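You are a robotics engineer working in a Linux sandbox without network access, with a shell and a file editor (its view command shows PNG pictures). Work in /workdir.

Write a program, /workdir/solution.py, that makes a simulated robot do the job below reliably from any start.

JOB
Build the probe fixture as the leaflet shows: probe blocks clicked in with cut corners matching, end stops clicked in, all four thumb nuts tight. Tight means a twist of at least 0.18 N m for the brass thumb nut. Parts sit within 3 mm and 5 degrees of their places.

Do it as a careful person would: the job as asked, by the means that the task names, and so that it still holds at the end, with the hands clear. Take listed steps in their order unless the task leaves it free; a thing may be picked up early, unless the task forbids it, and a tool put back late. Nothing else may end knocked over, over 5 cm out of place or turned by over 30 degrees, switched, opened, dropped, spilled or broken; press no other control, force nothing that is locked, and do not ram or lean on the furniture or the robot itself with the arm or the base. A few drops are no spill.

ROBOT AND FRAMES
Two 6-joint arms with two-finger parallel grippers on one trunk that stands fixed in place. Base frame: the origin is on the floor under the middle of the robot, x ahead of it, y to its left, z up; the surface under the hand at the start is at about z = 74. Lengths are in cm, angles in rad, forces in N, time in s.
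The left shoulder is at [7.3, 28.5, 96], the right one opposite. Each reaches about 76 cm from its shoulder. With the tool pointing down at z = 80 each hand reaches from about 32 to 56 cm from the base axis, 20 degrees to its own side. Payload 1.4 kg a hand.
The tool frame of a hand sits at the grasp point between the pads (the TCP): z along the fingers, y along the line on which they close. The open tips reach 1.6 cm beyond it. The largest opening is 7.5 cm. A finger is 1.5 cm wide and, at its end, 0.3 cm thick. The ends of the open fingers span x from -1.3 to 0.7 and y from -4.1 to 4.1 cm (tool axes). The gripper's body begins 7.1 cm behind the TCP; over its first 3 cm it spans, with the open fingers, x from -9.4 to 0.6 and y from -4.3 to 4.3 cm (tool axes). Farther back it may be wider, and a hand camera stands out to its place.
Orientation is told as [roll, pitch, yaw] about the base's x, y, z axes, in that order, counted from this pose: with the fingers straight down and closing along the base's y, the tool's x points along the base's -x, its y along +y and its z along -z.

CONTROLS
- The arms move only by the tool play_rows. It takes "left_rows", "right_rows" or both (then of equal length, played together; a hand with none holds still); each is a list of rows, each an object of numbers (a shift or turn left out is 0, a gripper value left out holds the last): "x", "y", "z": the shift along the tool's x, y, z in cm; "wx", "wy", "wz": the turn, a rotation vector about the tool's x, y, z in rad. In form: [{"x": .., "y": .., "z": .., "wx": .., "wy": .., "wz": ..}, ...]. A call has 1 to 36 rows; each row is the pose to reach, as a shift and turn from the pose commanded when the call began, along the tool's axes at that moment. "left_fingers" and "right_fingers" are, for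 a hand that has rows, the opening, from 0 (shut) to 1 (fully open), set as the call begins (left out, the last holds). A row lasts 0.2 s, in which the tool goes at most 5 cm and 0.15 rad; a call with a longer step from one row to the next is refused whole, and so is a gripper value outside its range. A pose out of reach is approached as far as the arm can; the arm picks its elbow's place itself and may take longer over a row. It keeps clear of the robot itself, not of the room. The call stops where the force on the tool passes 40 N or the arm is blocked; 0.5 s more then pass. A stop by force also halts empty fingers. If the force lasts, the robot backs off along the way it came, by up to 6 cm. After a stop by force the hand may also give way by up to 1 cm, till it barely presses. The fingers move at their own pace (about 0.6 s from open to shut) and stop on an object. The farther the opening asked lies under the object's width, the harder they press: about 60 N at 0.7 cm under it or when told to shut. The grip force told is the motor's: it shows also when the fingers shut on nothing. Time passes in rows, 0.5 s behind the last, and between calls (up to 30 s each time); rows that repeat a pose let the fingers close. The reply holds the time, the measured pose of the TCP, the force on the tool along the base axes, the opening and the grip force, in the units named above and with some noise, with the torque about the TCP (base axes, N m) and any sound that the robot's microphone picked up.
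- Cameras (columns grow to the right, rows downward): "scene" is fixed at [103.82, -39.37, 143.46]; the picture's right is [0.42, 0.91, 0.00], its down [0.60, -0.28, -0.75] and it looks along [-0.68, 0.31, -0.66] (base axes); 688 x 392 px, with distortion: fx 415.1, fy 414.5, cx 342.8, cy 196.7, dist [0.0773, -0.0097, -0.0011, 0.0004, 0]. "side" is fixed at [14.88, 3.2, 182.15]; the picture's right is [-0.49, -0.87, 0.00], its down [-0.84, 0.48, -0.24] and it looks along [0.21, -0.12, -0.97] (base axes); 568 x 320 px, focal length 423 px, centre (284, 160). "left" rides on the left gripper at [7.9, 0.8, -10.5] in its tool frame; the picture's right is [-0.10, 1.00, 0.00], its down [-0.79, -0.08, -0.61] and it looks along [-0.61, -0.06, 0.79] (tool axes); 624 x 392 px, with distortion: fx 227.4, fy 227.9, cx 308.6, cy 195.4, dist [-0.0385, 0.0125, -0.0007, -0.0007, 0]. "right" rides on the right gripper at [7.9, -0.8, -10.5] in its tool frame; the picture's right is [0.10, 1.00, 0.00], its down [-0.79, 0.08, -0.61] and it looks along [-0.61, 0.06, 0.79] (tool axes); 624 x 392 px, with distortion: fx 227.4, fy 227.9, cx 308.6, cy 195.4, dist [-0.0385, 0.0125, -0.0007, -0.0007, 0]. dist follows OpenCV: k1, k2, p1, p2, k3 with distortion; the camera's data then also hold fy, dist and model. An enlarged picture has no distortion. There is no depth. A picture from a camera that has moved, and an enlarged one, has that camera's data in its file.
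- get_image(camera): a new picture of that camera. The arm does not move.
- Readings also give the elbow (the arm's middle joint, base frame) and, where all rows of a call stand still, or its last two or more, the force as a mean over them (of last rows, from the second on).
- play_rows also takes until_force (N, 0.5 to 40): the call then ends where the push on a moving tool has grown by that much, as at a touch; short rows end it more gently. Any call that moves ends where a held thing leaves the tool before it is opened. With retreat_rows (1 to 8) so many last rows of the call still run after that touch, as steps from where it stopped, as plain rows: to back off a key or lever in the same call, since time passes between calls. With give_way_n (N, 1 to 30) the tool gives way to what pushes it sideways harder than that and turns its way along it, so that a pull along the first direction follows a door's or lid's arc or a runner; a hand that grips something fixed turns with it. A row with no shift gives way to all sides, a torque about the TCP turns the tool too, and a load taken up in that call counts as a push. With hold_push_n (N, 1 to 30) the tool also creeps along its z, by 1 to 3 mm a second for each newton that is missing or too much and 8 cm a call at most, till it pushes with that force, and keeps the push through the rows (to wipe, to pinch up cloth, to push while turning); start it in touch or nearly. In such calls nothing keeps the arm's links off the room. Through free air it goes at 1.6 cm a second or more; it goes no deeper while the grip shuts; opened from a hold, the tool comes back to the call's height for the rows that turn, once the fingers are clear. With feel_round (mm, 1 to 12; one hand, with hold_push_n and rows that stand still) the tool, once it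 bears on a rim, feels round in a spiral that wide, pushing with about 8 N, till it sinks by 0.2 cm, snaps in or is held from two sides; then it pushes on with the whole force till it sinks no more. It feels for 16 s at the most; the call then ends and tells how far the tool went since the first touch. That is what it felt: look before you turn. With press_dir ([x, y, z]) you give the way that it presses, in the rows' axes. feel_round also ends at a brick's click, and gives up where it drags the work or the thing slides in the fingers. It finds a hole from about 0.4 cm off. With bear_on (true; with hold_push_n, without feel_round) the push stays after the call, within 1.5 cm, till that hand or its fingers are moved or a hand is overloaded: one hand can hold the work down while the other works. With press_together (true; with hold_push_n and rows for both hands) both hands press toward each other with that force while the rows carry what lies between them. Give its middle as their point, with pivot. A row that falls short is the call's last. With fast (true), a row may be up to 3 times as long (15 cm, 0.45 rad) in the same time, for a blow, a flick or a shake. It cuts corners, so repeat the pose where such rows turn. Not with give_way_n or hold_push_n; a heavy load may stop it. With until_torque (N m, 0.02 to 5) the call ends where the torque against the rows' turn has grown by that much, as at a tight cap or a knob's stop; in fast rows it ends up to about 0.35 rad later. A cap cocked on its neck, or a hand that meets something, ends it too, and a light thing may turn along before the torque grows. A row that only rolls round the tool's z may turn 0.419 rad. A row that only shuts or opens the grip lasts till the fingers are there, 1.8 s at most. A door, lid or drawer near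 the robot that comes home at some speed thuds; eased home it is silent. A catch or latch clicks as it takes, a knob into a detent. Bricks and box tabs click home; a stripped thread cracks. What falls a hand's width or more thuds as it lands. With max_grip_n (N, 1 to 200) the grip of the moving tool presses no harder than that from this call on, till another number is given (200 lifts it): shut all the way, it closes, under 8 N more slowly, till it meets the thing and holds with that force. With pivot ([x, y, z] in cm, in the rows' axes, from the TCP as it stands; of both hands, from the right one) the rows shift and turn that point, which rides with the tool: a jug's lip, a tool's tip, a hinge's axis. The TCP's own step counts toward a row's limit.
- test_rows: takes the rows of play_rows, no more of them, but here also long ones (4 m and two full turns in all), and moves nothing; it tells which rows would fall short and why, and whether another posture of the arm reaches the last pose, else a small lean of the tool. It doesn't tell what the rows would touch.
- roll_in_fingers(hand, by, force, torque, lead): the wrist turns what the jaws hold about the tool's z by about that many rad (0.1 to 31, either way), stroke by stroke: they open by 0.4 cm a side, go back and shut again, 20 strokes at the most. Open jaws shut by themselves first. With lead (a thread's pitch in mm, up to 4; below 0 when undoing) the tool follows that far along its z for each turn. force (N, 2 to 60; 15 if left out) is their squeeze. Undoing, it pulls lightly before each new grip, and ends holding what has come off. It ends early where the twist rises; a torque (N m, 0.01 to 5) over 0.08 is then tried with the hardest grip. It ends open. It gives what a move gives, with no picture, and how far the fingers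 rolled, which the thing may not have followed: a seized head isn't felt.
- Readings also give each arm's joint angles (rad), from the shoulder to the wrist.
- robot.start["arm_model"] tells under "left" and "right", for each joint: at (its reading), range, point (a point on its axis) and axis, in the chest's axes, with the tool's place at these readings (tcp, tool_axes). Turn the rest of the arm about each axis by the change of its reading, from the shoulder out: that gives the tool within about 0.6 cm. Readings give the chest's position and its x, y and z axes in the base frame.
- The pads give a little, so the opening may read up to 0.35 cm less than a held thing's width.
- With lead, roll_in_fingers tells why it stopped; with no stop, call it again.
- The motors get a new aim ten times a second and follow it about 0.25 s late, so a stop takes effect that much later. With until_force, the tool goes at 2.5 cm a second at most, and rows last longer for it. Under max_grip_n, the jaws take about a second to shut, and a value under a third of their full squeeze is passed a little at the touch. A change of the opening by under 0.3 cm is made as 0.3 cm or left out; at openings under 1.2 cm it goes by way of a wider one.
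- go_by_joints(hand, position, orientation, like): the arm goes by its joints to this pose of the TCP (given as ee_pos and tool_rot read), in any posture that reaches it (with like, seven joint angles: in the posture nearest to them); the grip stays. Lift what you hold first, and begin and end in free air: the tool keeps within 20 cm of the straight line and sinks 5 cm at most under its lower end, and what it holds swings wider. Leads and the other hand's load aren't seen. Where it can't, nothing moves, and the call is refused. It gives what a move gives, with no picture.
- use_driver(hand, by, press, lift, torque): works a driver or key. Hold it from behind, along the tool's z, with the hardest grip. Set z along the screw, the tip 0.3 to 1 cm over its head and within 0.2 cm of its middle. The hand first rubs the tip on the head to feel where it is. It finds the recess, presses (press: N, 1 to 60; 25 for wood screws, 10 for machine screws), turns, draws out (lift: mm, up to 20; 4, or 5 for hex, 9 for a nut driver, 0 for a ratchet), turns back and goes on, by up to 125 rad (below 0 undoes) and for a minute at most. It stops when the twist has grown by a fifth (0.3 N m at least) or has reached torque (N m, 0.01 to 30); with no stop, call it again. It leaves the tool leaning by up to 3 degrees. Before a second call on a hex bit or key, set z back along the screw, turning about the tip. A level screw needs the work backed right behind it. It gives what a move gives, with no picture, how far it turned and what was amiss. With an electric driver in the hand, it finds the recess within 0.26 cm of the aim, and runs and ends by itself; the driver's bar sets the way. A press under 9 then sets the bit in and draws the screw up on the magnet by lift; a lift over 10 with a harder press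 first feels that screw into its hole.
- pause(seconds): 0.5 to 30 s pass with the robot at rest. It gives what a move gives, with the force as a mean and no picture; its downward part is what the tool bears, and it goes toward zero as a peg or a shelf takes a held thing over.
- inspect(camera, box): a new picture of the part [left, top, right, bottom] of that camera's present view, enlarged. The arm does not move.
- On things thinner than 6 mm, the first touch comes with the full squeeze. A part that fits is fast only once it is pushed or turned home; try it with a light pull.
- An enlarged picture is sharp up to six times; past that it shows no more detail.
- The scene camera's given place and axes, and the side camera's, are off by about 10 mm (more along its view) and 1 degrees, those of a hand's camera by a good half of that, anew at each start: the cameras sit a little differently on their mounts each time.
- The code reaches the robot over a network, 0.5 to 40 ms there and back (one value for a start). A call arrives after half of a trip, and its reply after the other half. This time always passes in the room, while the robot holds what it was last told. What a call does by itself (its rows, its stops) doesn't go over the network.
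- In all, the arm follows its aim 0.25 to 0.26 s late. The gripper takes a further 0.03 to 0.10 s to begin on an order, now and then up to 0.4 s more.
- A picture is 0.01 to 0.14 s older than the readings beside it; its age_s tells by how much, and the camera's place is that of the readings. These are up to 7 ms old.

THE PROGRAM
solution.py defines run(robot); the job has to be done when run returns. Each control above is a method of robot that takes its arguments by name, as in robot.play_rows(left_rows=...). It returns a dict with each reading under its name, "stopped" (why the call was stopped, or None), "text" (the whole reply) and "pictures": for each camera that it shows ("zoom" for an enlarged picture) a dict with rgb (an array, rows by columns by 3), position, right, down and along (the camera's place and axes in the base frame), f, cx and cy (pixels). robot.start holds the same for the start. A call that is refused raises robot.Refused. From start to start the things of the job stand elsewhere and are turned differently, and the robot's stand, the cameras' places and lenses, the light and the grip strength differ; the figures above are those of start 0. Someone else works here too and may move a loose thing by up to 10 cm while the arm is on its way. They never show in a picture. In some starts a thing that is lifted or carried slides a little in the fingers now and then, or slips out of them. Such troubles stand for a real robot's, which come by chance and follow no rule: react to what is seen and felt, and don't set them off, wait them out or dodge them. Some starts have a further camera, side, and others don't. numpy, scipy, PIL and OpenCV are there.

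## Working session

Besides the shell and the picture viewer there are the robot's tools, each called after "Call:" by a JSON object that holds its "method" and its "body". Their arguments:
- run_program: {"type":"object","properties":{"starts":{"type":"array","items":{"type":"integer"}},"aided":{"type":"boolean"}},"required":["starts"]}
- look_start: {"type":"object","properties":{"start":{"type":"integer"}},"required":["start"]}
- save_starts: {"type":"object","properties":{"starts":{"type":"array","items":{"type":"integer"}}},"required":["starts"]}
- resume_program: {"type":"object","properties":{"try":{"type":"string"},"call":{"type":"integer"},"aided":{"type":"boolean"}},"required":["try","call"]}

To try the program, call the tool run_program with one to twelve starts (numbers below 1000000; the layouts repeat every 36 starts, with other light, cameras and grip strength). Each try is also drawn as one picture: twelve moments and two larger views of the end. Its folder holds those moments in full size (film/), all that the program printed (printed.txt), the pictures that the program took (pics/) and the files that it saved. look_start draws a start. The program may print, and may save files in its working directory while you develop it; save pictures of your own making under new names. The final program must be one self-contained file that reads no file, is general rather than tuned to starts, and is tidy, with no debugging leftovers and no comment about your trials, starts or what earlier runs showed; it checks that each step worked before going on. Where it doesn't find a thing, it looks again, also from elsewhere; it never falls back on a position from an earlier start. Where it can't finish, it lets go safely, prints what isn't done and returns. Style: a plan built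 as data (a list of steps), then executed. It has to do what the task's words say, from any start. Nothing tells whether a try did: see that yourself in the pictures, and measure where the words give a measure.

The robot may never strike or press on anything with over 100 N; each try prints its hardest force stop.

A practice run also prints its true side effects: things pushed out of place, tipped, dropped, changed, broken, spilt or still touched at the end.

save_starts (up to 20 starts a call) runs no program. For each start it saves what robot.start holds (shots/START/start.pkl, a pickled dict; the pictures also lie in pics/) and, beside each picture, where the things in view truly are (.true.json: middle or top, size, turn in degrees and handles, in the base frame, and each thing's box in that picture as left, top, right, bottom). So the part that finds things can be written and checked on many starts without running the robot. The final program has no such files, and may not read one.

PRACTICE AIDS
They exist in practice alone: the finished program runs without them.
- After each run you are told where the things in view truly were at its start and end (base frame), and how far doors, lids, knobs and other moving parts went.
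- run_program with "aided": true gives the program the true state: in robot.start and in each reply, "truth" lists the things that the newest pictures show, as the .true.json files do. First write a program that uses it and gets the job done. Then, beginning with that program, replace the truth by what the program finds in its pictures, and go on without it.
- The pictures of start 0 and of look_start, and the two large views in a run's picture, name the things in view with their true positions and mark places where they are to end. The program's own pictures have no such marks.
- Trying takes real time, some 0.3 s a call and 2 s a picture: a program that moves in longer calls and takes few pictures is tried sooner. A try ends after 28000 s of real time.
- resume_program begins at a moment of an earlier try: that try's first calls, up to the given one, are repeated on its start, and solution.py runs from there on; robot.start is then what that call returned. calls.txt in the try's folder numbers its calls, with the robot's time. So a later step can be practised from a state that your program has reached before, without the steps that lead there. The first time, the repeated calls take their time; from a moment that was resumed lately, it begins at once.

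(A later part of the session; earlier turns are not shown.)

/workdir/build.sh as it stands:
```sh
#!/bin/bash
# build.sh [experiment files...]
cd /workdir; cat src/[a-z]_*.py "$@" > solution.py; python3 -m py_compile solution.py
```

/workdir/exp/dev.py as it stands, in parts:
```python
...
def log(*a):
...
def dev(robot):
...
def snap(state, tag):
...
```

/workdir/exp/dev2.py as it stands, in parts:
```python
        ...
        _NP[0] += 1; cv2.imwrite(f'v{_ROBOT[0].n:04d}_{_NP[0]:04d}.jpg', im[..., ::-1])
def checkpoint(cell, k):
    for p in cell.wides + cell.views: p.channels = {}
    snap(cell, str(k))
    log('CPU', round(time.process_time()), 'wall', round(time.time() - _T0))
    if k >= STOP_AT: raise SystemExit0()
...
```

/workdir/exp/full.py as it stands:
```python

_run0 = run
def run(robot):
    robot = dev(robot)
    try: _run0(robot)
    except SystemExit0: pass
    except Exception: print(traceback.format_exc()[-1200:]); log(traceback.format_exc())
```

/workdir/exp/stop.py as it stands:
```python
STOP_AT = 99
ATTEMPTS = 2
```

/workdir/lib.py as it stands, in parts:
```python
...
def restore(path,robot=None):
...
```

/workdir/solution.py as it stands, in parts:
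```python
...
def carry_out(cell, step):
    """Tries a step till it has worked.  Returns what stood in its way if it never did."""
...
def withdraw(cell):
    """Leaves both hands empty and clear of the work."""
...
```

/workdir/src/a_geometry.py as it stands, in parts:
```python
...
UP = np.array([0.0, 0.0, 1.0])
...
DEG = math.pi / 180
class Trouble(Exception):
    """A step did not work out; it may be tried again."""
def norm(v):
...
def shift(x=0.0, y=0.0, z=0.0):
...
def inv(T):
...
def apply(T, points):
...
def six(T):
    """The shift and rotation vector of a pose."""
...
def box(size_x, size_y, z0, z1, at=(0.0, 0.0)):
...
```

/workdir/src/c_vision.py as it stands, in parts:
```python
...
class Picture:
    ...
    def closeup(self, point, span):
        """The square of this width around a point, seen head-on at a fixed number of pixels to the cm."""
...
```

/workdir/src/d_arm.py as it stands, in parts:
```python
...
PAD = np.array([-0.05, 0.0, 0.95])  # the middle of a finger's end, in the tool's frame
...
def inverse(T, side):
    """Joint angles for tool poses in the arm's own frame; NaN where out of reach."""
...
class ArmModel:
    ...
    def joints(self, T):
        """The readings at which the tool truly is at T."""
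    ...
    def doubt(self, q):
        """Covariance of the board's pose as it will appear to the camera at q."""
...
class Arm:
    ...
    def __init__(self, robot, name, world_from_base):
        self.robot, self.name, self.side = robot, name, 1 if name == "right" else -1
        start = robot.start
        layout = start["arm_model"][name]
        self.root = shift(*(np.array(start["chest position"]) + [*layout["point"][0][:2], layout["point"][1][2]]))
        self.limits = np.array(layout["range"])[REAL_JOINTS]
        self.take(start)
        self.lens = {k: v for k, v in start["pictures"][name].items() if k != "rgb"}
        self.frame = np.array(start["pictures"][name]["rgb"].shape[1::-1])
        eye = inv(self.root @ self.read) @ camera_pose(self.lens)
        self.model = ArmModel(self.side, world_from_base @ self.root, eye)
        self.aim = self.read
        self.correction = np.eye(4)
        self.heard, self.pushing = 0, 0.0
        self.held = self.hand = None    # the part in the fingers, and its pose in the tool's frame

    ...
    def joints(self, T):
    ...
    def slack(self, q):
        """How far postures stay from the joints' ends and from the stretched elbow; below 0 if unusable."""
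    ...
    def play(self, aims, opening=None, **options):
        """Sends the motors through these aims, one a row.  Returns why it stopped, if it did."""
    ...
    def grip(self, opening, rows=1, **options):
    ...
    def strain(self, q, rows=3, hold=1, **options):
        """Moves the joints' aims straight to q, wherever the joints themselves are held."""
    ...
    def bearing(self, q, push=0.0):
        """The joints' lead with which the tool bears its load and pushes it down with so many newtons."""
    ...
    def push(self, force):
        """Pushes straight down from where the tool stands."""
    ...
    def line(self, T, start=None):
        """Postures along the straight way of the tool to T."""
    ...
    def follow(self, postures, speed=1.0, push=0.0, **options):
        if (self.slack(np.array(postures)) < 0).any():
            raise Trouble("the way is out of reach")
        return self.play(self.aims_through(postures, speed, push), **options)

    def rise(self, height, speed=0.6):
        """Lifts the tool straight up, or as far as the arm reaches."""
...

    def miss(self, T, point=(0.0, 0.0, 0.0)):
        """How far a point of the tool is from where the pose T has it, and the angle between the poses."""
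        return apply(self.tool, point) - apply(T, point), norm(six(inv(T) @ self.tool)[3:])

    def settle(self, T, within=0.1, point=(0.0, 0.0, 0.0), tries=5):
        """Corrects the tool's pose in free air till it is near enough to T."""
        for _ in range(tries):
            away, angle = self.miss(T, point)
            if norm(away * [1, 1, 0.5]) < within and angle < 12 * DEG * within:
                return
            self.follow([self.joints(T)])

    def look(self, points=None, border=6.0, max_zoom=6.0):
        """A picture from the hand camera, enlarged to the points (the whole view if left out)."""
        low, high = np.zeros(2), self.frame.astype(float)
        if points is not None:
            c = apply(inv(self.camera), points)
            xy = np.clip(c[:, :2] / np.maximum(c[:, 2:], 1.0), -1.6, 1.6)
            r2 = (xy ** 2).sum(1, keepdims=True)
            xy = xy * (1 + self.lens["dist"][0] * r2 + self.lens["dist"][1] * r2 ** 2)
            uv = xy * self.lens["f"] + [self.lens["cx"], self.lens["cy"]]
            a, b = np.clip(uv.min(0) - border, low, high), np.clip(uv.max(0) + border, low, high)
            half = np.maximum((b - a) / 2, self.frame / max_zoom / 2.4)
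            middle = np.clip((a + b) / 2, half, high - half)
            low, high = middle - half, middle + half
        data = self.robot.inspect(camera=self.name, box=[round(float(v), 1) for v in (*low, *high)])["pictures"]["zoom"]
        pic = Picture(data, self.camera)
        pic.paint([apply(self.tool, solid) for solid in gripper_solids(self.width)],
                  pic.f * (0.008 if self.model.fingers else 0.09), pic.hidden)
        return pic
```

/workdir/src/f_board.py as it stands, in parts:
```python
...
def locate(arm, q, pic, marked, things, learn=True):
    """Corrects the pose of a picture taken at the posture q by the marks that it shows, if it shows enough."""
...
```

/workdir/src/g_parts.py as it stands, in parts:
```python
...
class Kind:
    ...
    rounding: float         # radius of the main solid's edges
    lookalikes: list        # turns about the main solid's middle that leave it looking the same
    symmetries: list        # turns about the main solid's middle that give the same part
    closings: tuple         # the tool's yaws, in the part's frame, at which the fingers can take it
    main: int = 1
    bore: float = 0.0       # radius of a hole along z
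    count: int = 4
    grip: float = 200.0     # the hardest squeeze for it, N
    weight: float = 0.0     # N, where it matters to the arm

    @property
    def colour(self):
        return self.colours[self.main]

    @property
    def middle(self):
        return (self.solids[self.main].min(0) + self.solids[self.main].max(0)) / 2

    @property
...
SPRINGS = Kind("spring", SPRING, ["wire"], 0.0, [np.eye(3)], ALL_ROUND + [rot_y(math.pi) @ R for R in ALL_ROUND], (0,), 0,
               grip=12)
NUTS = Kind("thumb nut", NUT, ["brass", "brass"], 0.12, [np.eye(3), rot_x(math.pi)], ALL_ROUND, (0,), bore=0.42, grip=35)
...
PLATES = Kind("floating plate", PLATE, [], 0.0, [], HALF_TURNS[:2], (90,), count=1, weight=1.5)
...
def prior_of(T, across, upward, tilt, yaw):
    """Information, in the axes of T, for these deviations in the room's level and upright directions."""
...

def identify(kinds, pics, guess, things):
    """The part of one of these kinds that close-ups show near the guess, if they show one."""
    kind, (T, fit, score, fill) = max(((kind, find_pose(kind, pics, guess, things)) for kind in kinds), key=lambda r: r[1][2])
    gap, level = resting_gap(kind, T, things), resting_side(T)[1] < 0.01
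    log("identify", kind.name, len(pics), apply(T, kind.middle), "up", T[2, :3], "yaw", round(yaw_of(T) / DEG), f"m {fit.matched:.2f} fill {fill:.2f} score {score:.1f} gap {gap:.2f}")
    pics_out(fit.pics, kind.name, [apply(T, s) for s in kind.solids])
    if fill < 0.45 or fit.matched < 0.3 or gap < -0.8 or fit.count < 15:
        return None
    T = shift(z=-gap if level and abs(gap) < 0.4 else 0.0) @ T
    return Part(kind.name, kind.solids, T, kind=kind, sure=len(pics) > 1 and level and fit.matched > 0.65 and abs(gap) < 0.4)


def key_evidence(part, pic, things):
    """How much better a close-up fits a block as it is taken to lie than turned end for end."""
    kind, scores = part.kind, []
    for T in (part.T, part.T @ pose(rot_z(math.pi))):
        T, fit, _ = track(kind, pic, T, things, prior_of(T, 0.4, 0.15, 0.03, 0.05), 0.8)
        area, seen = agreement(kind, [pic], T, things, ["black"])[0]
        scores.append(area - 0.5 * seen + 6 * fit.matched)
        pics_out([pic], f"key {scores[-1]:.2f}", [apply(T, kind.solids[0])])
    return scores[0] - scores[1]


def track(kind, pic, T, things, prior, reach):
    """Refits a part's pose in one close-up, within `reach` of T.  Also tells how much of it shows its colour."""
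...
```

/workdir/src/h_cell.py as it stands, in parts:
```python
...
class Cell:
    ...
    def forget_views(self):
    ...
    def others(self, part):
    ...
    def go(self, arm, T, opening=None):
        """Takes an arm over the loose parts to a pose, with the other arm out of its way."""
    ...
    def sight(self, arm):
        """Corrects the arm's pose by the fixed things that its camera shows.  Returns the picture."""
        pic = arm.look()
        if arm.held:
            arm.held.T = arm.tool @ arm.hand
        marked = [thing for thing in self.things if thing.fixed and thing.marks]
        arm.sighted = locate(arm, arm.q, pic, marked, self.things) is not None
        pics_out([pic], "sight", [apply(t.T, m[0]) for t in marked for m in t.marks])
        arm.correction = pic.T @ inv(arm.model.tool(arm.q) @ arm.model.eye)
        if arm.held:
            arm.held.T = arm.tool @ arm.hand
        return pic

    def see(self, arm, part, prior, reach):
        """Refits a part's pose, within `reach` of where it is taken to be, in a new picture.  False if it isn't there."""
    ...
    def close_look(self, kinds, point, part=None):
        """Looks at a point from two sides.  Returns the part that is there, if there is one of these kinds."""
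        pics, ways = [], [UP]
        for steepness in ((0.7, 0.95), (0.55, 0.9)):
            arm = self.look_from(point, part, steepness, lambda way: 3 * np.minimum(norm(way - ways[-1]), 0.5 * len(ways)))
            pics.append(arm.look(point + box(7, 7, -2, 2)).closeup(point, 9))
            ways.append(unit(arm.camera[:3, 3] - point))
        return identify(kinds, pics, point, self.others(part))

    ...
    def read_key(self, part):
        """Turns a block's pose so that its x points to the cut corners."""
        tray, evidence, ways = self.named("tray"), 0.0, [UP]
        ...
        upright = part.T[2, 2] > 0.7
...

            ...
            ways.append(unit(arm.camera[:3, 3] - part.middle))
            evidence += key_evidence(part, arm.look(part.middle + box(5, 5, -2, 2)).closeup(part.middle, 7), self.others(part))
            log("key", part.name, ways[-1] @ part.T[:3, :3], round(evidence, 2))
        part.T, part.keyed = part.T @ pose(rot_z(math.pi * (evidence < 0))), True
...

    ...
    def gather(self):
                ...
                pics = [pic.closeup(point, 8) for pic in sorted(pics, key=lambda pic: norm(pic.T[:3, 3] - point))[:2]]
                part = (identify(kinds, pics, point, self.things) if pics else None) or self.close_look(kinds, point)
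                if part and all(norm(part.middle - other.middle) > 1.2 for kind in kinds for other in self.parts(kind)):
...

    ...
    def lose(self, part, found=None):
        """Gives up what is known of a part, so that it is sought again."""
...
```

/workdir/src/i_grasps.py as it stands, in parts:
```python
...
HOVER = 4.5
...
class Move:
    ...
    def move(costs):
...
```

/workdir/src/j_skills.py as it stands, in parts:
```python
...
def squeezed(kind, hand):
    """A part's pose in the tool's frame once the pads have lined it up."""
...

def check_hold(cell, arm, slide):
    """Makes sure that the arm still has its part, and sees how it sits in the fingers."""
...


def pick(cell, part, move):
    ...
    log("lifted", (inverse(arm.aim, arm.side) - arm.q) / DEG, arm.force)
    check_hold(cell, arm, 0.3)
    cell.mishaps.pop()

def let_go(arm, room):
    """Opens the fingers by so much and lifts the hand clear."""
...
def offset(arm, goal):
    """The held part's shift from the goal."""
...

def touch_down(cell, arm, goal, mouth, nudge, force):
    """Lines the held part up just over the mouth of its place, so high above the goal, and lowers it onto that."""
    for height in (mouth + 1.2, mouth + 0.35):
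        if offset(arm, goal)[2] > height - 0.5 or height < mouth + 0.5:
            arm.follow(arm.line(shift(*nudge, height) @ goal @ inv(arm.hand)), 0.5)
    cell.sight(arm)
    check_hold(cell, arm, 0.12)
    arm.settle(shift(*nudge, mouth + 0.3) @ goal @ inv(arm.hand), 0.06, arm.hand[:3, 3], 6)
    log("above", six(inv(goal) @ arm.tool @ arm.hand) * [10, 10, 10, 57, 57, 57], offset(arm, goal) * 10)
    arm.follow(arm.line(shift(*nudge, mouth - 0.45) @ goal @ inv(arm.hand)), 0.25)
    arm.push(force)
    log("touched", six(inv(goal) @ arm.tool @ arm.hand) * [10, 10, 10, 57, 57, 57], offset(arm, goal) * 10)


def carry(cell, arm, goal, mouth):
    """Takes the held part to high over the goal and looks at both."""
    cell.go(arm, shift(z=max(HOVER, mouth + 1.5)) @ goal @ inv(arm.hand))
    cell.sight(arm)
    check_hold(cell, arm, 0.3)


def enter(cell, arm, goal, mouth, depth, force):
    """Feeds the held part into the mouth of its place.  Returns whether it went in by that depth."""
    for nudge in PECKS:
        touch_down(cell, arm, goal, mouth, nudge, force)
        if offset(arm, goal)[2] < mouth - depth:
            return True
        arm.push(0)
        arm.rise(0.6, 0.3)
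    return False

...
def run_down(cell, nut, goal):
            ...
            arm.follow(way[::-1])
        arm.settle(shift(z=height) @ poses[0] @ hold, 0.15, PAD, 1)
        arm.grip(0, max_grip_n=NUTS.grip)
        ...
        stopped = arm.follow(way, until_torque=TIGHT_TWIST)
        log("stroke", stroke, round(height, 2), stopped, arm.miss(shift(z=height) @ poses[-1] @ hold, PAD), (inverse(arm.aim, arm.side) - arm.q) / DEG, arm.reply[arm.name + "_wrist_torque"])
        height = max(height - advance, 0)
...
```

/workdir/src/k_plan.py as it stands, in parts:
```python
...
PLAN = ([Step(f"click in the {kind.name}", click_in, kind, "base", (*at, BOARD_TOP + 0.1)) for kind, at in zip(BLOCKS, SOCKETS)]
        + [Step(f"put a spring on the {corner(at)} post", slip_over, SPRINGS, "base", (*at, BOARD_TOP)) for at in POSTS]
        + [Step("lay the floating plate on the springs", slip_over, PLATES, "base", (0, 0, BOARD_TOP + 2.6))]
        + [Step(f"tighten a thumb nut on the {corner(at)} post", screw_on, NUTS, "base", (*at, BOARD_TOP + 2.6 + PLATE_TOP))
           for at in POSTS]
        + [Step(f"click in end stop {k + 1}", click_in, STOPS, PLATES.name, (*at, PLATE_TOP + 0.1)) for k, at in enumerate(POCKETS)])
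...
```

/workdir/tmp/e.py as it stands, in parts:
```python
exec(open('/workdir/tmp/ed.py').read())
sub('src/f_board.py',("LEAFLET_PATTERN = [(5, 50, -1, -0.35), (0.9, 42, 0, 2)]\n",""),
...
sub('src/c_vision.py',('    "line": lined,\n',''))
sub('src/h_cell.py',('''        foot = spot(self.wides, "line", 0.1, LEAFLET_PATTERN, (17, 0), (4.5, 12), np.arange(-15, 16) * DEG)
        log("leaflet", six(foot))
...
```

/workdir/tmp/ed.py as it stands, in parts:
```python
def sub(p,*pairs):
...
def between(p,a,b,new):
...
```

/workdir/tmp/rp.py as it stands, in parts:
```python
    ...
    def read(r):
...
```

View /workdir/tmp/a.png

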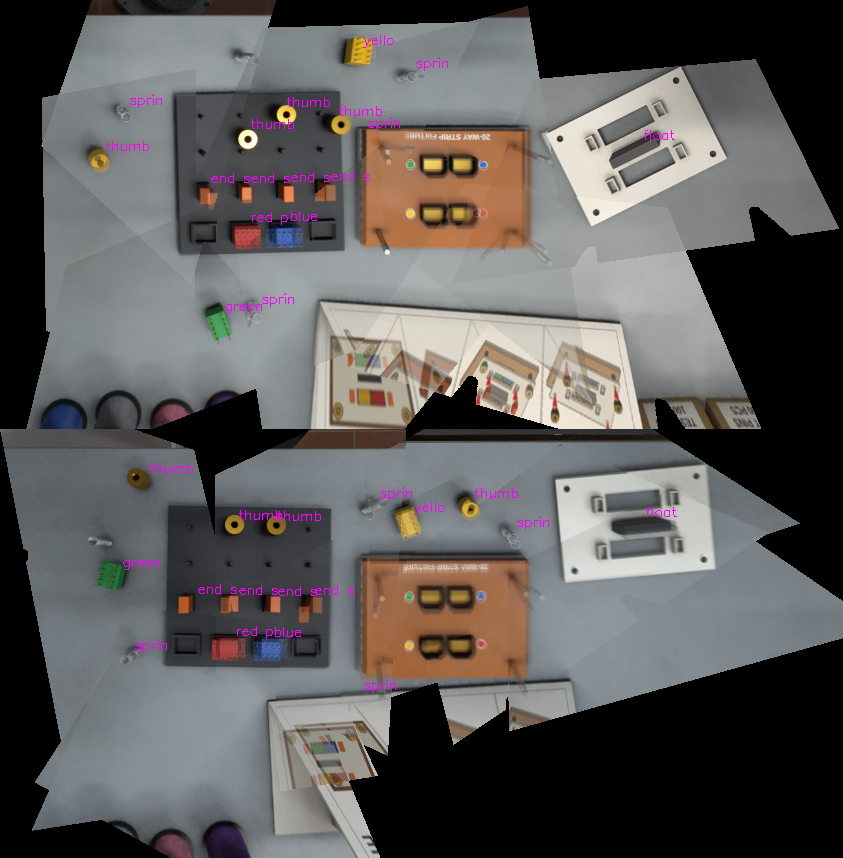

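```bash
cd /workdir && cat tmp/ed.py && cat > tmp/e1.py <<'E'
exec(open('/workdir/tmp/ed.py').read())
between('src/d_arm.py','    def settle(self','    def look(self','''    def step_to(self, T, point=PAD):
        """A short, slow move to T, aimed off by what a point of the tool has missed by in the steps before."""
        q = self.joints(shift(*-self.lag) @ T)
        if self.slack(q) < 0:
            raise Trouble("the way is out of reach")
        self.strain(q + self.bearing(q), 5, 0)
        miss = self.miss(T, point)
        self.lag, self.pushing = np.clip(self.lag + 0.6 * miss, -0.3, 0.3), 0.0
        return miss

''')
between('src/d_arm.py','    def miss(self','    def step_to(self','''    def miss(self, T, point=PAD):
        """How far a point of the tool is from where the pose T has it."""
        return apply(self.tool, point) - apply(T, point)

''')
sub('src/d_arm.py',('''            raise Trouble("the way is out of reach")
        return self.play(self.aims_through''','''            raise Trouble("the way is out of reach")
        self.lag = np.zeros(3)
        return self.play(self.aims_through'''),
('self.heard, self.pushing = 0, 0.0','self.heard, self.pushing, self.lag = 0, 0.0, np.zeros(3)'))
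between('src/j_skills.py','def check_hold','def let_go','''def check_hold(cell, arm):
    """Makes sure that the arm still has its part, and sees if it has slid.  False if the picture leaves a doubt."""
    part, taken = arm.held, arm.tool @ arm.hand
    part.T = taken
    if arm.width < 0.5:
        arm.held = None
        cell.lose(part)
    R = np.kron(np.eye(2), arm.hand[:3, :3])
    seen = cell.see(arm, part, R.T @ np.diag(1 / np.square([0.3, 0.03, 0.3, 0.005, 0.03, 0.005])) @ R, 0.8)
    if norm(part.middle - apply(taken, part.kind.middle)) > part.kind.blur:
        log("SLID", six(inv(arm.tool) @ part.T @ inv(arm.hand)) * [10, 10, 10, 57, 57, 57])
        arm.hand = inv(arm.tool) @ part.T
    part.T = arm.tool @ arm.hand
    return seen


def pick(cell, part, move):
    arm, kind = move.arm, part.kind
    log("pick", part.name, arm.name, f"cost {move.cost:.1f} open {move.opening:.1f} lean {math.degrees(math.acos(-(move.start @ move.hold)[2, 2])):.0f}", "rest", None if move.rest is None else six(move.rest))
    cell.go(arm, shift(z=HOVER) @ move.start @ move.hold, move.opening)
    cell.sight(arm)
    part.T, part.sure = move.start, False
    if not cell.see(arm, part, prior_of(part.T, 0.5, 0.12, 0.01, 0.04), 1.2):
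        if kind is PLATES:
            cell.lose(part)
        raise Trouble(f"the {part.name} doesn't lie as it did")
    if norm(part.middle - apply(move.start, kind.middle)) > 1.2:
        raise Trouble(f"the {part.name} has been moved")
    T = part.T @ move.hold
    cell.mishaps.append((arm, T))
    arm.follow(arm.line(shift(z=3.0) @ T), 0.6)
    for height in (2.0, 1.0, 0.0, 0.0, 0.0):
        miss = arm.step_to(shift(z=height) @ T)
        if not height and (norm(miss * [1, 1, 0.6]) < 0.12 or miss[2] > 0.7):
            break
    log("down", miss * 10)
    if miss[2] > 0.5:
        raise Trouble(f"the fingers didn't get down round the {part.name}")
    hand = inv(arm.tool) @ part.T
    arm.grip(0, max_grip_n=kind.grip)
    log("gripped", arm.width, move.width, arm.miss(T) * 10)
    if not -0.45 < arm.width - move.width < 0.25:
        arm.grip(move.opening)
        raise Trouble(f"the fingers didn't close on the {part.name} properly")
    hand[:3, 3] = (hand[:3, 3] + (inv(arm.tool) @ part.T)[:3, 3]) / 2
    arm.held, arm.hand = part, squeezed(kind, hand)
    cell.forget_views()
    cell.hints = [part.middle]
    arm.rise(HOVER, 0.4)
    log("lifted", (inverse(arm.aim, arm.side) - arm.q) / DEG, arm.force)
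    if not check_hold(cell, arm):
        raise Trouble(f"the {part.name} doesn't sit in the fingers as it should")
    cell.mishaps.pop()


''')
between('src/j_skills.py','def touch_down','def enter','''def touch_down(cell, arm, goal, mouth, nudge, force):
    """Lines the held part up just over the mouth of its place, so high above the goal, and lowers it onto that."""
    def over(height):
        return shift(*nudge, mouth + height) @ goal @ inv(arm.hand)

    arm.follow(arm.line(over(1.6)), 0.5)
    arm.step_to(over(1.0), arm.hand[:3, 3])
    cell.sight(arm)
    check_hold(cell, arm)
    for _ in range(3):
        if norm(arm.step_to(over(0.45), arm.hand[:3, 3])[:2]) < 0.12:
            break
    log("above", six(inv(goal) @ arm.tool @ arm.hand)[3:] * 57, offset(arm, goal) * 10)
    arm.step_to(over(-0.35), arm.hand[:3, 3])
    arm.push(force)
    log("touched", nudge * 10, offset(arm, goal) * 10)


def carry(cell, arm, goal, mouth):
    """Takes the held part to high over the goal and looks at both."""
    cell.go(arm, shift(z=max(HOVER, mouth + 1.8)) @ goal @ inv(arm.hand))
    cell.sight(arm)
    if not check_hold(cell, arm):
        raise Trouble(f"the {arm.held.name} doesn't sit in the fingers as it should")


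''')
sub('src/j_skills.py',('check_hold(cell, arm, 0.3)','check_hold(cell, arm)'),
('''        arm.push(0)
        arm.rise(0.6, 0.3)
    return False''','''        arm.push(0)
    return False'''),
('arm.settle(shift(z=height) @ poses[0] @ hold, 0.15, PAD, 1)','''if norm(arm.miss(shift(z=height) @ poses[0] @ hold) * [1, 1, 0.5]) > 0.12:
            arm.step_to(shift(z=height) @ poses[0] @ hold)'''),
('arm.miss(shift(z=height) @ poses[-1] @ hold, PAD)','arm.miss(shift(z=height) @ poses[-1] @ hold) * 10'))
sub('src/g_parts.py',('''    weight: float = 0.0     # N, where it matters to the arm
''','''    weight: float = 0.0     # N, where it matters to the arm
    blur: float = 0.15      # how far a picture may misplace it when it is in the fingers
'''),('grip=12)','grip=12, blur=0.25)'),
('def identify(kinds, pics, guess, things):','def identify(kinds, pics, guess, things, least):'),
('''    if fill < 0.45 or fit.matched < 0.3 or gap < -0.8 or fit.count < 15:
        return None
    T = shift(z=-gap if level and abs(gap) < 0.4 else 0.0) @ T
''','''    if fill < 0.45 or fit.matched < least or gap < -0.8 or fit.count < 15:
        return None
    if level and gap < 0.6:
        way = pics[0].T[:3, 3] - guess if len(pics) == 1 else UP
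        T = shift(*(-gap * way / way[2])) @ T
'''),
('fit.matched > 0.65 and abs(gap) < 0.4)','fit.matched > 0.6 and abs(gap) < 0.4)'),
('''turned end for end."""
    kind, scores = part.kind, []''','''turned end for end.

    None if the block isn't there.
    """
    kind, scores, fills = part.kind, [], []'''),
('T, fit, _ = track(kind, pic, T, things, prior_of(T, 0.4, 0.15, 0.03, 0.05), 0.8)','T, fit, fill = track(kind, pic, T, things, prior_of(T, 0.4, 0.15, 0.03, 0.05), 0.8)\n        fills.append(fill)'),
('return scores[0] - scores[1]','return scores[0] - scores[1] if max(fills) > 0.45 else None'))
sub('src/h_cell.py',('return identify(kinds, pics, point, self.others(part))','return identify(kinds, pics, point, self.others(part), 0.36)'),
('identify(kinds, pics, point, self.things) if pics','identify(kinds, pics, point, self.things, 0.5) if pics'),
('''            evidence += key_evidence(part, arm.look(part.middle + box(5, 5, -2, 2)).closeup(part.middle, 7), self.others(part))
''','''            more = key_evidence(part, arm.look(part.middle + box(5, 5, -2, 2)).closeup(part.middle, 7), self.others(part))
            if more is None:
                self.lose(part)
            evidence += more
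'''),
('''        arm.sighted = locate(arm, arm.q, pic, marked, self.things) is not None
''','''        locate(arm, arm.q, pic, marked, self.things)
'''))
E
python3 tmp/e1.py && cat > exp/res.py <<'E'

def run(robot):
    robot = dev(robot)
    try:
        cell = restore(robot, SNAP)
        for a in cell.arms: a.lag = np.zeros(3)
        globals()['Cell'] = type('Cell', (), {'__new__': lambda c, r: cell})
        cell.survey = lambda: cell.__dict__.pop('survey')
        if 'prepare' in globals(): prepare(cell)
        del PLAN[:FROM]
        globals()['_OFF'] = FROM
        _run0(robot)
    except SystemExit0: pass
    except Exception: print(traceback.format_exc()[-1200:]); log(traceback.format_exc())
E
sed -i 's/^def checkpoint(cell, k):/_OFF = 0\n_Cell = Cell\ndef checkpoint(cell, k):\n    k += _OFF; keepc = globals()["Cell"]; globals()["Cell"] = _Cell/; s/^    log(.CPU., round/    globals()["Cell"] = keepc\n&/' exp/dev2.py && tail -12 exp/dev2.py
```

```text
def sub(p,*pairs):
    p='/workdir/'+p;s=open(p).read()
    for a,b in pairs:
        assert s.count(a)==1,(p,a,s.count(a))
        s=s.replace(a,b)
    open(p,'w').write(s)
def between(p,a,b,new):
    p='/workdir/'+p;s=open(p).read();i=s.index(a);j=s.index(b,i) if b else len(s)
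    open(p,'w').write(s[:i]+new+s[j:])
_OFF = 0
_Cell = Cell
def checkpoint(cell, k):
    k += _OFF; keepc = globals()["Cell"]; globals()["Cell"] = _Cell
    for p in cell.wides + cell.views: p.channels = {}
    snap(cell, str(k))
    globals()["Cell"] = keepc
    log('CPU', round(time.process_time()), 'wall', round(time.time() - _T0))
    if k >= STOP_AT: raise SystemExit0()
class SystemExit0(Exception): pass
_T0 = time.time()
STOP_AT = 99
```

```bash
cd /workdir && python3 - <<'E'
exec(open('/workdir/tmp/ed.py').read())
between('exp/dev2.py','_OFF = 0','    log(\'CPU\'','''def checkpoint(cell, k):
    for p in cell.wides + cell.views: p.channels = {}
    snap(cell, str(k))
''')
E
cat > exp/res.py <<'E'

def run(robot):
    robot = dev(robot)
    try:
        cell = restore(robot, SNAP)
        if 'prepare' in globals(): prepare(cell)
        for k in range(FROM, len(PLAN)):
            trouble = carry_out(cell, PLAN[k])
            if trouble: print('gave up', PLAN[k].task, trouble); break
            log('DONE', PLAN[k].task); checkpoint(cell, k + 1)
        withdraw(cell)
    except SystemExit0: pass
    except Exception: print(traceback.format_exc()[-1200:]); log(traceback.format_exc())
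E
printf 'STOP_AT = 99\nATTEMPTS = 4\n' > exp/stop.py; ./build.sh exp/dev.py exp/dev2.py exp/full.py exp/stop.py; python3 -m pyflakes solution.py 2>/dev/null | head; python3 -c "compile(open('solution.py').read(),'s','exec')"; grep -n "settle\|\.miss(" src/*.py | cut -c1-140; df -h /workdir | tail -1; du -sh runs
```

```text
src/d_arm.py:318:        miss = self.miss(T, point)
src/j_skills.py:58:    log("gripped", arm.width, move.width, arm.miss(T) * 10)
src/j_skills.py:90:    settled = levelled(rest, resting_side(rest)[0])
src/j_skills.py:91:    part.T, part.sure = rested(kind, settled[:3, :3], part.middle * [1, 1, 0]), False
src/j_skills.py:308:        if norm(arm.miss(shift(z=height) @ poses[0] @ hold) * [1, 1, 0.5]) > 0.12:
src/j_skills.py:315:        log("stroke", stroke, round(height, 2), stopped, arm.miss(shift(z=height) @ poses[-1] @ hold) * 10, (inverse(arm
/dev/vda        252G  3.9G   78G   5% /
2.2G	runs
```

Call:
{"method": "run_program", "body": {"starts": [18,0,28,31,33,20]}}

```text
start 18: the program ran to its end; ended at 549 s after 404 calls; force stops 0; side effects: none; picture: runs/029_start18/film.png
truly, at the start (base frame, cm): white floating plate middle [32.5, 40.2, 75.3], turned -85.0 degrees; steel spring middle [33.8, 22.1, 75.3], turned -131.0 degrees; steel spring middle [34.7, -34.3, 75.3], turned -13.0 degrees; steel spring middle [29.8, 2.8, 75.3], turned -150.0 degrees; steel spring middle [50.3, -30.1, 75.3], turned 154.0 degrees; red probe block middle [49.0, -17.0, 76.3], turned -91.0 degrees; yellow probe block middle [31.7, 8.0, 75.5], turned 20.0 degrees; blue probe block middle [49.1, -11.5, 76.3], turned -91.0 degrees; green probe block middle [39.3, -32.8, 75.5], turned 166.0 degrees; brass thumb nut middle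 [29.8, 16.4, 75.0], turned 85.0 degrees; orange end stop middle [43.4, -5.9, 75.8], turned -91.0 degrees; brass thumb nut middle [32.9, -11.3, 75.7], turned -91.0 degrees; orange end stop middle [43.3, -11.4, 75.8], turned -91.0 degrees; brass thumb nut middle [32.8, -16.8, 75.7], turned -91.0 degrees; orange end stop middle [43.2, -16.9, 75.8], turned -91.0 degrees; brass thumb nut middle [26.1, -29.1, 75.0], turned 85.0 degrees
truly, at the end (base frame, cm): white floating plate middle [32.5, 40.2, 75.3], turned -85.0 degrees; steel spring middle [33.8, 22.1, 75.3], turned -131.0 degrees; steel spring middle [34.7, -34.3, 75.3], turned -13.0 degrees; steel spring middle [29.8, 2.8, 75.3], turned -150.0 degrees; steel spring middle [50.3, -30.1, 75.3], turned 154.0 degrees; red probe block middle [27.8, 10.4, 75.5], turned -90.0 degrees; yellow probe block middle [48.3, 11.0, 77.4], turned -90.0 degrees; blue probe block middle [41.7, 14.9, 77.4], turned -91.0 degrees; green probe block middle [41.7, 11.0, 77.4], turned -90.0 degrees; brass thumb nut middle [29.8, 16.4, 75.0], turned 85.0 degrees; orange end stop middle [43.4, -5.9, 75.8], turned -91.0 degrees; brass thumb nut middle [32.9, -11.3, 75.7], turned -91.0 degrees; orange end stop middle [43.3, -11.4, 75.8], turned -91.0 degrees; brass thumb nut middle [32.8, -16.8, 75.7], turned -91.0 degrees; orange end stop middle [43.2, -16.9, 75.8], turned -91.0 degrees; brass thumb nut middle [26.1, -29.1, 75.0], turned 85.0 degrees
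Gave up: the red probe block doesn't go into its socket. Not done: click in the red probe block; put a spring on the far left post; put a spring on the far right post; put a spring on the near left post; put a spring on the near right post; lay the floating plate on the springs; tighten a thumb nut on the far left post; tighten a thumb nut on the far right post; tighten a thumb nut on the near left post; tighten a thumb nut on the near right post; click in end stop 1; click in end stop 2; click in end stop 3; click in end stop 4.

start 0: the program ran to its end; ended at 406 s after 316 calls; force stops 0; side effects: fix probes red is still touched; picture: runs/029_start0/film.png
truly, at the start (base frame, cm): white floating plate middle [39.6, 25.0, 75.3], turned -63.0 degrees; steel spring middle [62.4, -28.6, 75.3], turned -47.0 degrees; steel spring middle [34.8, -46.9, 75.3], turned -90.0 degrees; steel spring middle [27.0, -29.8, 75.3], turned -58.0 degrees; steel spring middle [29.6, -7.1, 75.3], turned 8.0 degrees; red probe block middle [51.4, -29.9, 76.3], turned -88.0 degrees; yellow probe block middle [26.4, -14.2, 75.5], turned -8.0 degrees; blue probe block middle [51.2, -24.4, 76.3], turned -88.0 degrees; green probe block middle [63.9, -33.4, 75.5], turned -159.0 degrees; brass thumb nut middle [36.3, -17.7, 75.7], turned -98.0 degrees; orange end stop middle [45.3, -19.1, 75.8], turned -88.0 degrees; brass thumb nut middle [35.0, -24.8, 75.7], turned -88.0 degrees; orange end stop middle [45.4, -24.6, 75.8], turned -88.0 degrees; brass thumb nut middle [38.3, -29.9, 75.7], turned -40.0 degrees; orange end stop middle [45.6, -30.1, 75.8], turned -88.0 degrees; brass thumb nut middle [41.3, -50.2, 75.0], turned -41.0 degrees
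truly, at the end (base frame, cm): white floating plate middle [39.6, 25.0, 75.3], turned -63.0 degrees; steel spring middle [62.4, -28.6, 75.3], turned -47.0 degrees; steel spring middle [34.8, -46.9, 75.3], turned -90.0 degrees; steel spring middle [27.0, -29.8, 75.3], turned -58.0 degrees; steel spring middle [29.6, -7.1, 75.3], turned 8.0 degrees; red probe block middle [48.3, -0.1, 77.4], turned -90.0 degrees; yellow probe block middle [48.3, -4.0, 77.4], turned -90.0 degrees; blue probe block middle [41.7, -0.1, 77.4], turned -90.0 degrees; green probe block middle [41.7, -4.0, 77.4], turned -90.0 degrees; brass thumb nut middle [36.3, -17.7, 75.7], turned -98.0 degrees; orange end stop middle [45.3, -19.1, 75.8], turned -88.0 degrees; brass thumb nut middle [35.0, -24.8, 75.7], turned -88.0 degrees; orange end stop middle [45.4, -24.6, 75.8], turned -88.0 degrees; brass thumb nut middle [38.3, -29.9, 75.7], turned -40.0 degrees; orange end stop middle [45.6, -30.1, 75.8], turned -88.0 degrees; brass thumb nut middle [41.3, -50.2, 75.0], turned -41.0 degrees
Gave up: row 1 steps farther than a row can; nothing moved. Not done: click in the red probe block; put a spring on the far left post; put a spring on the far right post; put a spring on the near left post; put a spring on the near right post; lay the floating plate on the springs; tighten a thumb nut on the far left post; tighten a thumb nut on the far right post; tighten a thumb nut on the near left post; tighten a thumb nut on the near right post; click in end stop 1; click in end stop 2; click in end stop 3; click in end stop 4.
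While withdrawing: row 1 steps farther than a row can; nothing moved
While withdrawing: no free way found

start 28: the program ran to its end; ended at 166 s after 109 calls; force stops 0; side effects: none; picture: runs/029_start28/film.png
truly, at the start (base frame, cm): white floating plate middle [41.8, 46.3, 75.3], turned -177.0 degrees; steel spring middle [38.7, -30.8, 75.3], turned -42.0 degrees; steel spring middle [36.2, -6.5, 76.0], turned -141.0 degrees; steel spring middle [18.6, -5.6, 75.3], turned 164.0 degrees; steel spring middle [65.2, -17.0, 75.3], turned -1.0 degrees; red probe block middle [46.5, -16.5, 76.3], turned -86.0 degrees; yellow probe block middle [25.6, 13.9, 75.5], turned 145.0 degrees; blue probe block middle [46.1, -11.0, 76.3], turned -86.0 degrees; green probe block middle [36.6, -35.4, 75.5], turned 171.0 degrees; brass thumb nut middle [21.1, 1.4, 75.0], turned 70.0 degrees; orange end stop middle [39.9, -5.9, 75.8], turned -86.0 degrees; brass thumb nut middle [29.9, -12.2, 75.7], turned -86.0 degrees; orange end stop middle [40.3, -11.4, 75.8], turned -86.0 degrees; brass thumb nut middle [30.3, -17.7, 75.7], turned -86.0 degrees; orange end stop middle [40.7, -16.9, 75.8], turned -86.0 degrees; brass thumb nut middle [29.7, -26.2, 75.7], turned -146.0 degrees
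truly, at the end (base frame, cm): white floating plate middle [41.8, 46.3, 75.3], turned -177.0 degrees; steel spring middle [38.7, -30.8, 75.3], turned -42.0 degrees; steel spring middle [36.2, -6.5, 76.0], turned -141.0 degrees; steel spring middle [18.6, -5.6, 75.3], turned 164.0 degrees; steel spring middle [65.2, -17.0, 75.3], turned -1.0 degrees; red probe block middle [46.5, -16.5, 76.3], turned -86.0 degrees; yellow probe block middle [25.6, 13.9, 75.5], turned 145.0 degrees; blue probe block middle [46.1, -11.0, 76.3], turned -86.0 degrees; green probe block middle [33.4, -41.1, 75.5], turned 167.0 degrees; brass thumb nut middle [21.1, 1.4, 75.0], turned 70.0 degrees; orange end stop middle [39.9, -5.9, 75.8], turned -86.0 degrees; brass thumb nut middle [29.9, -12.2, 75.7], turned -86.0 degrees; orange end stop middle [40.3, -11.4, 75.8], turned -86.0 degrees; brass thumb nut middle [30.3, -17.7, 75.7], turned -86.0 degrees; orange end stop middle [40.7, -16.9, 75.8], turned -86.0 degrees; brass thumb nut middle [29.7, -26.2, 75.7], turned -146.0 degrees
Gave up: row 1 steps farther than a row can; nothing moved. Not done: click in the green probe block; click in the blue probe block; click in the yellow probe block; click in the red probe block; put a spring on the far left post; put a spring on the far right post; put a spring on the near left post; put a spring on the near right post; lay the floating plate on the springs; tighten a thumb nut on the far left post; tighten a thumb nut on the far right post; tighten a thumb nut on the near left post; tighten a thumb nut on the near right post; click in end stop 1; click in end stop 2; click in end stop 3; click in end stop 4.
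While withdrawing: row 1 steps farther than a row can; nothing moved
While withdrawing: row 1 steps farther than a row can; nothing moved

start 31: the program ran to its end; ended at 369 s after 260 calls; force stops 0; side effects: fix probes green is still touched; picture: runs/029_start31/film.png
truly, at the start (base frame, cm): white floating plate middle [39.6, 38.6, 75.3], turned -167.0 degrees; steel spring middle [53.4, -35.5, 75.3], turned 108.0 degrees; steel spring middle [20.7, 1.2, 75.3], turned 42.0 degrees; steel spring middle [63.0, -27.5, 75.3], turned -5.0 degrees; steel spring middle [19.9, -16.5, 75.3], turned -144.0 degrees; red probe block middle [46.0, -22.3, 76.3], turned -90.0 degrees; yellow probe block middle [34.8, -8.4, 76.2], turned -4.0 degrees; blue probe block middle [46.0, -16.8, 76.3], turned -90.0 degrees; green probe block middle [30.6, -37.3, 75.5], turned -20.0 degrees; brass thumb nut middle [26.5, 15.2, 75.0], turned 104.0 degrees; orange end stop middle [40.2, -11.3, 75.8], turned -90.0 degrees; brass thumb nut middle [29.8, -16.7, 75.7], turned -90.0 degrees; orange end stop middle [40.2, -16.8, 75.8], turned -90.0 degrees; brass thumb nut middle [29.8, -22.2, 75.7], turned -90.0 degrees; orange end stop middle [40.2, -22.3, 75.8], turned -90.0 degrees; brass thumb nut middle [23.8, -32.1, 75.0], turned 145.0 degrees
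truly, at the end (base frame, cm): white floating plate middle [39.6, 38.6, 75.3], turned -167.0 degrees; steel spring middle [53.4, -35.5, 75.3], turned 108.0 degrees; steel spring middle [20.7, 1.2, 75.3], turned 42.0 degrees; steel spring middle [63.0, -27.5, 75.3], turned -5.0 degrees; steel spring middle [19.9, -16.5, 75.3], turned -144.0 degrees; red probe block middle [46.0, -22.3, 76.3], turned -90.0 degrees; yellow probe block middle [34.8, -8.4, 76.2], turned -4.0 degrees; blue probe block middle [46.0, -16.8, 76.3], turned -90.0 degrees; green probe block middle [35.4, -43.1, 98.0], turned -118.0 degrees; brass thumb nut middle [26.5, 15.2, 75.0], turned 104.0 degrees; orange end stop middle [40.2, -11.3, 75.8], turned -90.0 degrees; brass thumb nut middle [29.8, -16.7, 75.7], turned -90.0 degrees; orange end stop middle [40.2, -16.8, 75.8], turned -90.0 degrees; brass thumb nut middle [29.8, -22.2, 75.7], turned -90.0 degrees; orange end stop middle [40.2, -22.3, 75.8], turned -90.0 degrees; brass thumb nut middle [23.8, -32.1, 75.0], turned 145.0 degrees
Gave up: no free way found. Not done: click in the green probe block; click in the blue probe block; click in the yellow probe block; click in the red probe block; put a spring on the far left post; put a spring on the far right post; put a spring on the near left post; put a spring on the near right post; lay the floating plate on the springs; tighten a thumb nut on the far left post; tighten a thumb nut on the far right post; tighten a thumb nut on the near left post; tighten a thumb nut on the near right post; click in end stop 1; click in end stop 2; click in end stop 3; click in end stop 4.
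While withdrawing: no free way found

start 33: the program ran to its end; ended at 226 s after 140 calls; force stops 0; side effects: none; picture: runs/029_start33/film.png
truly, at the start (base frame, cm): white floating plate middle [38.4, 40.0, 75.3], turned -136.0 degrees; steel spring middle [33.5, -31.5, 76.0], turned -29.0 degrees; steel spring middle [28.3, -14.1, 76.0], turned 34.0 degrees; steel spring middle [21.2, 9.0, 75.3], turned 0.0 degrees; steel spring middle [36.8, -40.4, 75.3], turned 144.0 degrees; red probe block middle [46.3, -25.9, 76.3], turned -90.0 degrees; yellow probe block middle [22.9, 0.1, 75.5], turned -139.0 degrees; blue probe block middle [46.3, -20.4, 76.3], turned -90.0 degrees; green probe block middle [20.1, -28.3, 75.5], turned -16.0 degrees; brass thumb nut middle [23.5, 15.3, 75.0], turned -132.0 degrees; orange end stop middle [40.6, -14.9, 75.8], turned -90.0 degrees; brass thumb nut middle [30.1, -20.3, 75.7], turned -90.0 degrees; orange end stop middle [40.5, -20.4, 75.8], turned -90.0 degrees; brass thumb nut middle [30.1, -25.8, 75.7], turned -90.0 degrees; orange end stop middle [40.5, -25.9, 75.8], turned -90.0 degrees; brass thumb nut middle [37.2, -31.5, 75.7], turned -15.0 degrees
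truly, at the end (base frame, cm): white floating plate middle [38.4, 40.0, 75.3], turned -136.0 degrees; steel spring middle [33.5, -31.5, 76.0], turned -29.0 degrees; steel spring middle [28.3, -14.1, 76.0], turned 34.0 degrees; steel spring middle [21.2, 9.0, 75.3], turned 0.0 degrees; steel spring middle [36.8, -40.4, 75.3], turned 144.0 degrees; red probe block middle [46.3, -25.9, 76.3], turned -90.0 degrees; yellow probe block middle [22.9, 0.1, 75.5], turned -139.0 degrees; blue probe block middle [46.3, -20.4, 76.3], turned -90.0 degrees; green probe block middle [20.1, -28.3, 75.5], turned -16.0 degrees; brass thumb nut middle [23.5, 15.3, 75.0], turned -132.0 degrees; orange end stop middle [40.6, -14.9, 75.8], turned -90.0 degrees; brass thumb nut middle [30.1, -20.3, 75.7], turned -90.0 degrees; orange end stop middle [40.5, -20.4, 75.8], turned -90.0 degrees; brass thumb nut middle [30.1, -25.8, 75.7], turned -90.0 degrees; orange end stop middle [40.5, -25.9, 75.8], turned -90.0 degrees; brass thumb nut middle [37.2, -31.5, 75.7], turned -15.0 degrees
Gave up: row 1 steps farther than a row can; nothing moved. Not done: click in the green probe block; click in the blue probe block; click in the yellow probe block; click in the red probe block; put a spring on the far left post; put a spring on the far right post; put a spring on the near left post; put a spring on the near right post; lay the floating plate on the springs; tighten a thumb nut on the far left post; tighten a thumb nut on the far right post; tighten a thumb nut on the near left post; tighten a thumb nut on the near right post; click in end stop 1; click in end stop 2; click in end stop 3; click in end stop 4.
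While withdrawing: row 1 steps farther than a row can; nothing moved

start 20: the program ran to its end; ended at 652 s after 463 calls; force stops 0; side effects: fix probes yellow is still touched; picture: runs/029_start20/film.png
truly, at the start (base frame, cm): white floating plate middle [43.9, 28.8, 75.3], turned -113.0 degrees; steel spring middle [60.5, -14.9, 75.3], turned -1.0 degrees; steel spring middle [29.8, -14.0, 75.3], turned 84.0 degrees; steel spring middle [31.2, -6.7, 75.3], turned -21.0 degrees; steel spring middle [36.4, 0.8, 75.3], turned -86.0 degrees; red probe block middle [56.0, -32.3, 76.3], turned -90.0 degrees; yellow probe block middle [41.0, -16.0, 75.5], turned 162.0 degrees; blue probe block middle [56.0, -26.8, 76.3], turned -90.0 degrees; green probe block middle [59.0, -48.8, 75.5], turned 5.0 degrees; brass thumb nut middle [55.1, -16.3, 75.0], turned -7.0 degrees; orange end stop middle [50.2, -21.2, 75.8], turned -90.0 degrees; brass thumb nut middle [44.7, -26.8, 75.7], turned -53.0 degrees; orange end stop middle [50.2, -26.7, 75.8], turned -90.0 degrees; brass thumb nut middle [39.8, -32.2, 75.7], turned -90.0 degrees; orange end stop middle [50.2, -32.2, 75.8], turned -90.0 degrees; brass thumb nut middle [29.5, -36.2, 75.0], turned 13.0 degrees
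truly, at the end (base frame, cm): white floating plate middle [36.0, 33.9, 75.3], turned -114.0 degrees; steel spring middle [31.2, -50.9, 75.3], turned 1.0 degrees; steel spring middle [29.8, -14.0, 75.3], turned 84.0 degrees; steel spring middle [30.5, -6.7, 75.3], turned -22.0 degrees; steel spring middle [55.7, 7.3, 77.1], turned 97.0 degrees; red probe block middle [53.3, -0.1, 77.4], turned -90.0 degrees; yellow probe block middle [53.3, -4.0, 77.4], turned -90.0 degrees; blue probe block middle [46.7, 0.0, 77.4], turned -90.0 degrees; green probe block middle [46.7, -3.9, 77.4], turned -90.0 degrees; brass thumb nut middle [55.1, -16.3, 75.0], turned -7.0 degrees; orange end stop middle [50.2, -21.2, 75.8], turned -90.0 degrees; brass thumb nut middle [44.8, -26.7, 75.7], turned -53.0 degrees; orange end stop middle [50.2, -26.7, 75.8], turned -90.0 degrees; brass thumb nut middle [39.8, -32.2, 75.7], turned -90.0 degrees; orange end stop middle [50.2, -32.2, 75.8], turned -90.0 degrees; brass thumb nut middle [29.5, -36.2, 75.0], turned 13.0 degrees
Gave up: the spring is not where it was. Not done: put a spring on the far right post; put a spring on the near left post; put a spring on the near right post; lay the floating plate on the springs; tighten a thumb nut on the far left post; tighten a thumb nut on the far right post; tighten a thumb nut on the near left post; tighten a thumb nut on the near right post; click in end stop 1; click in end stop 2; click in end stop 3; click in end stop 4.
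While withdrawing: no free way found
```

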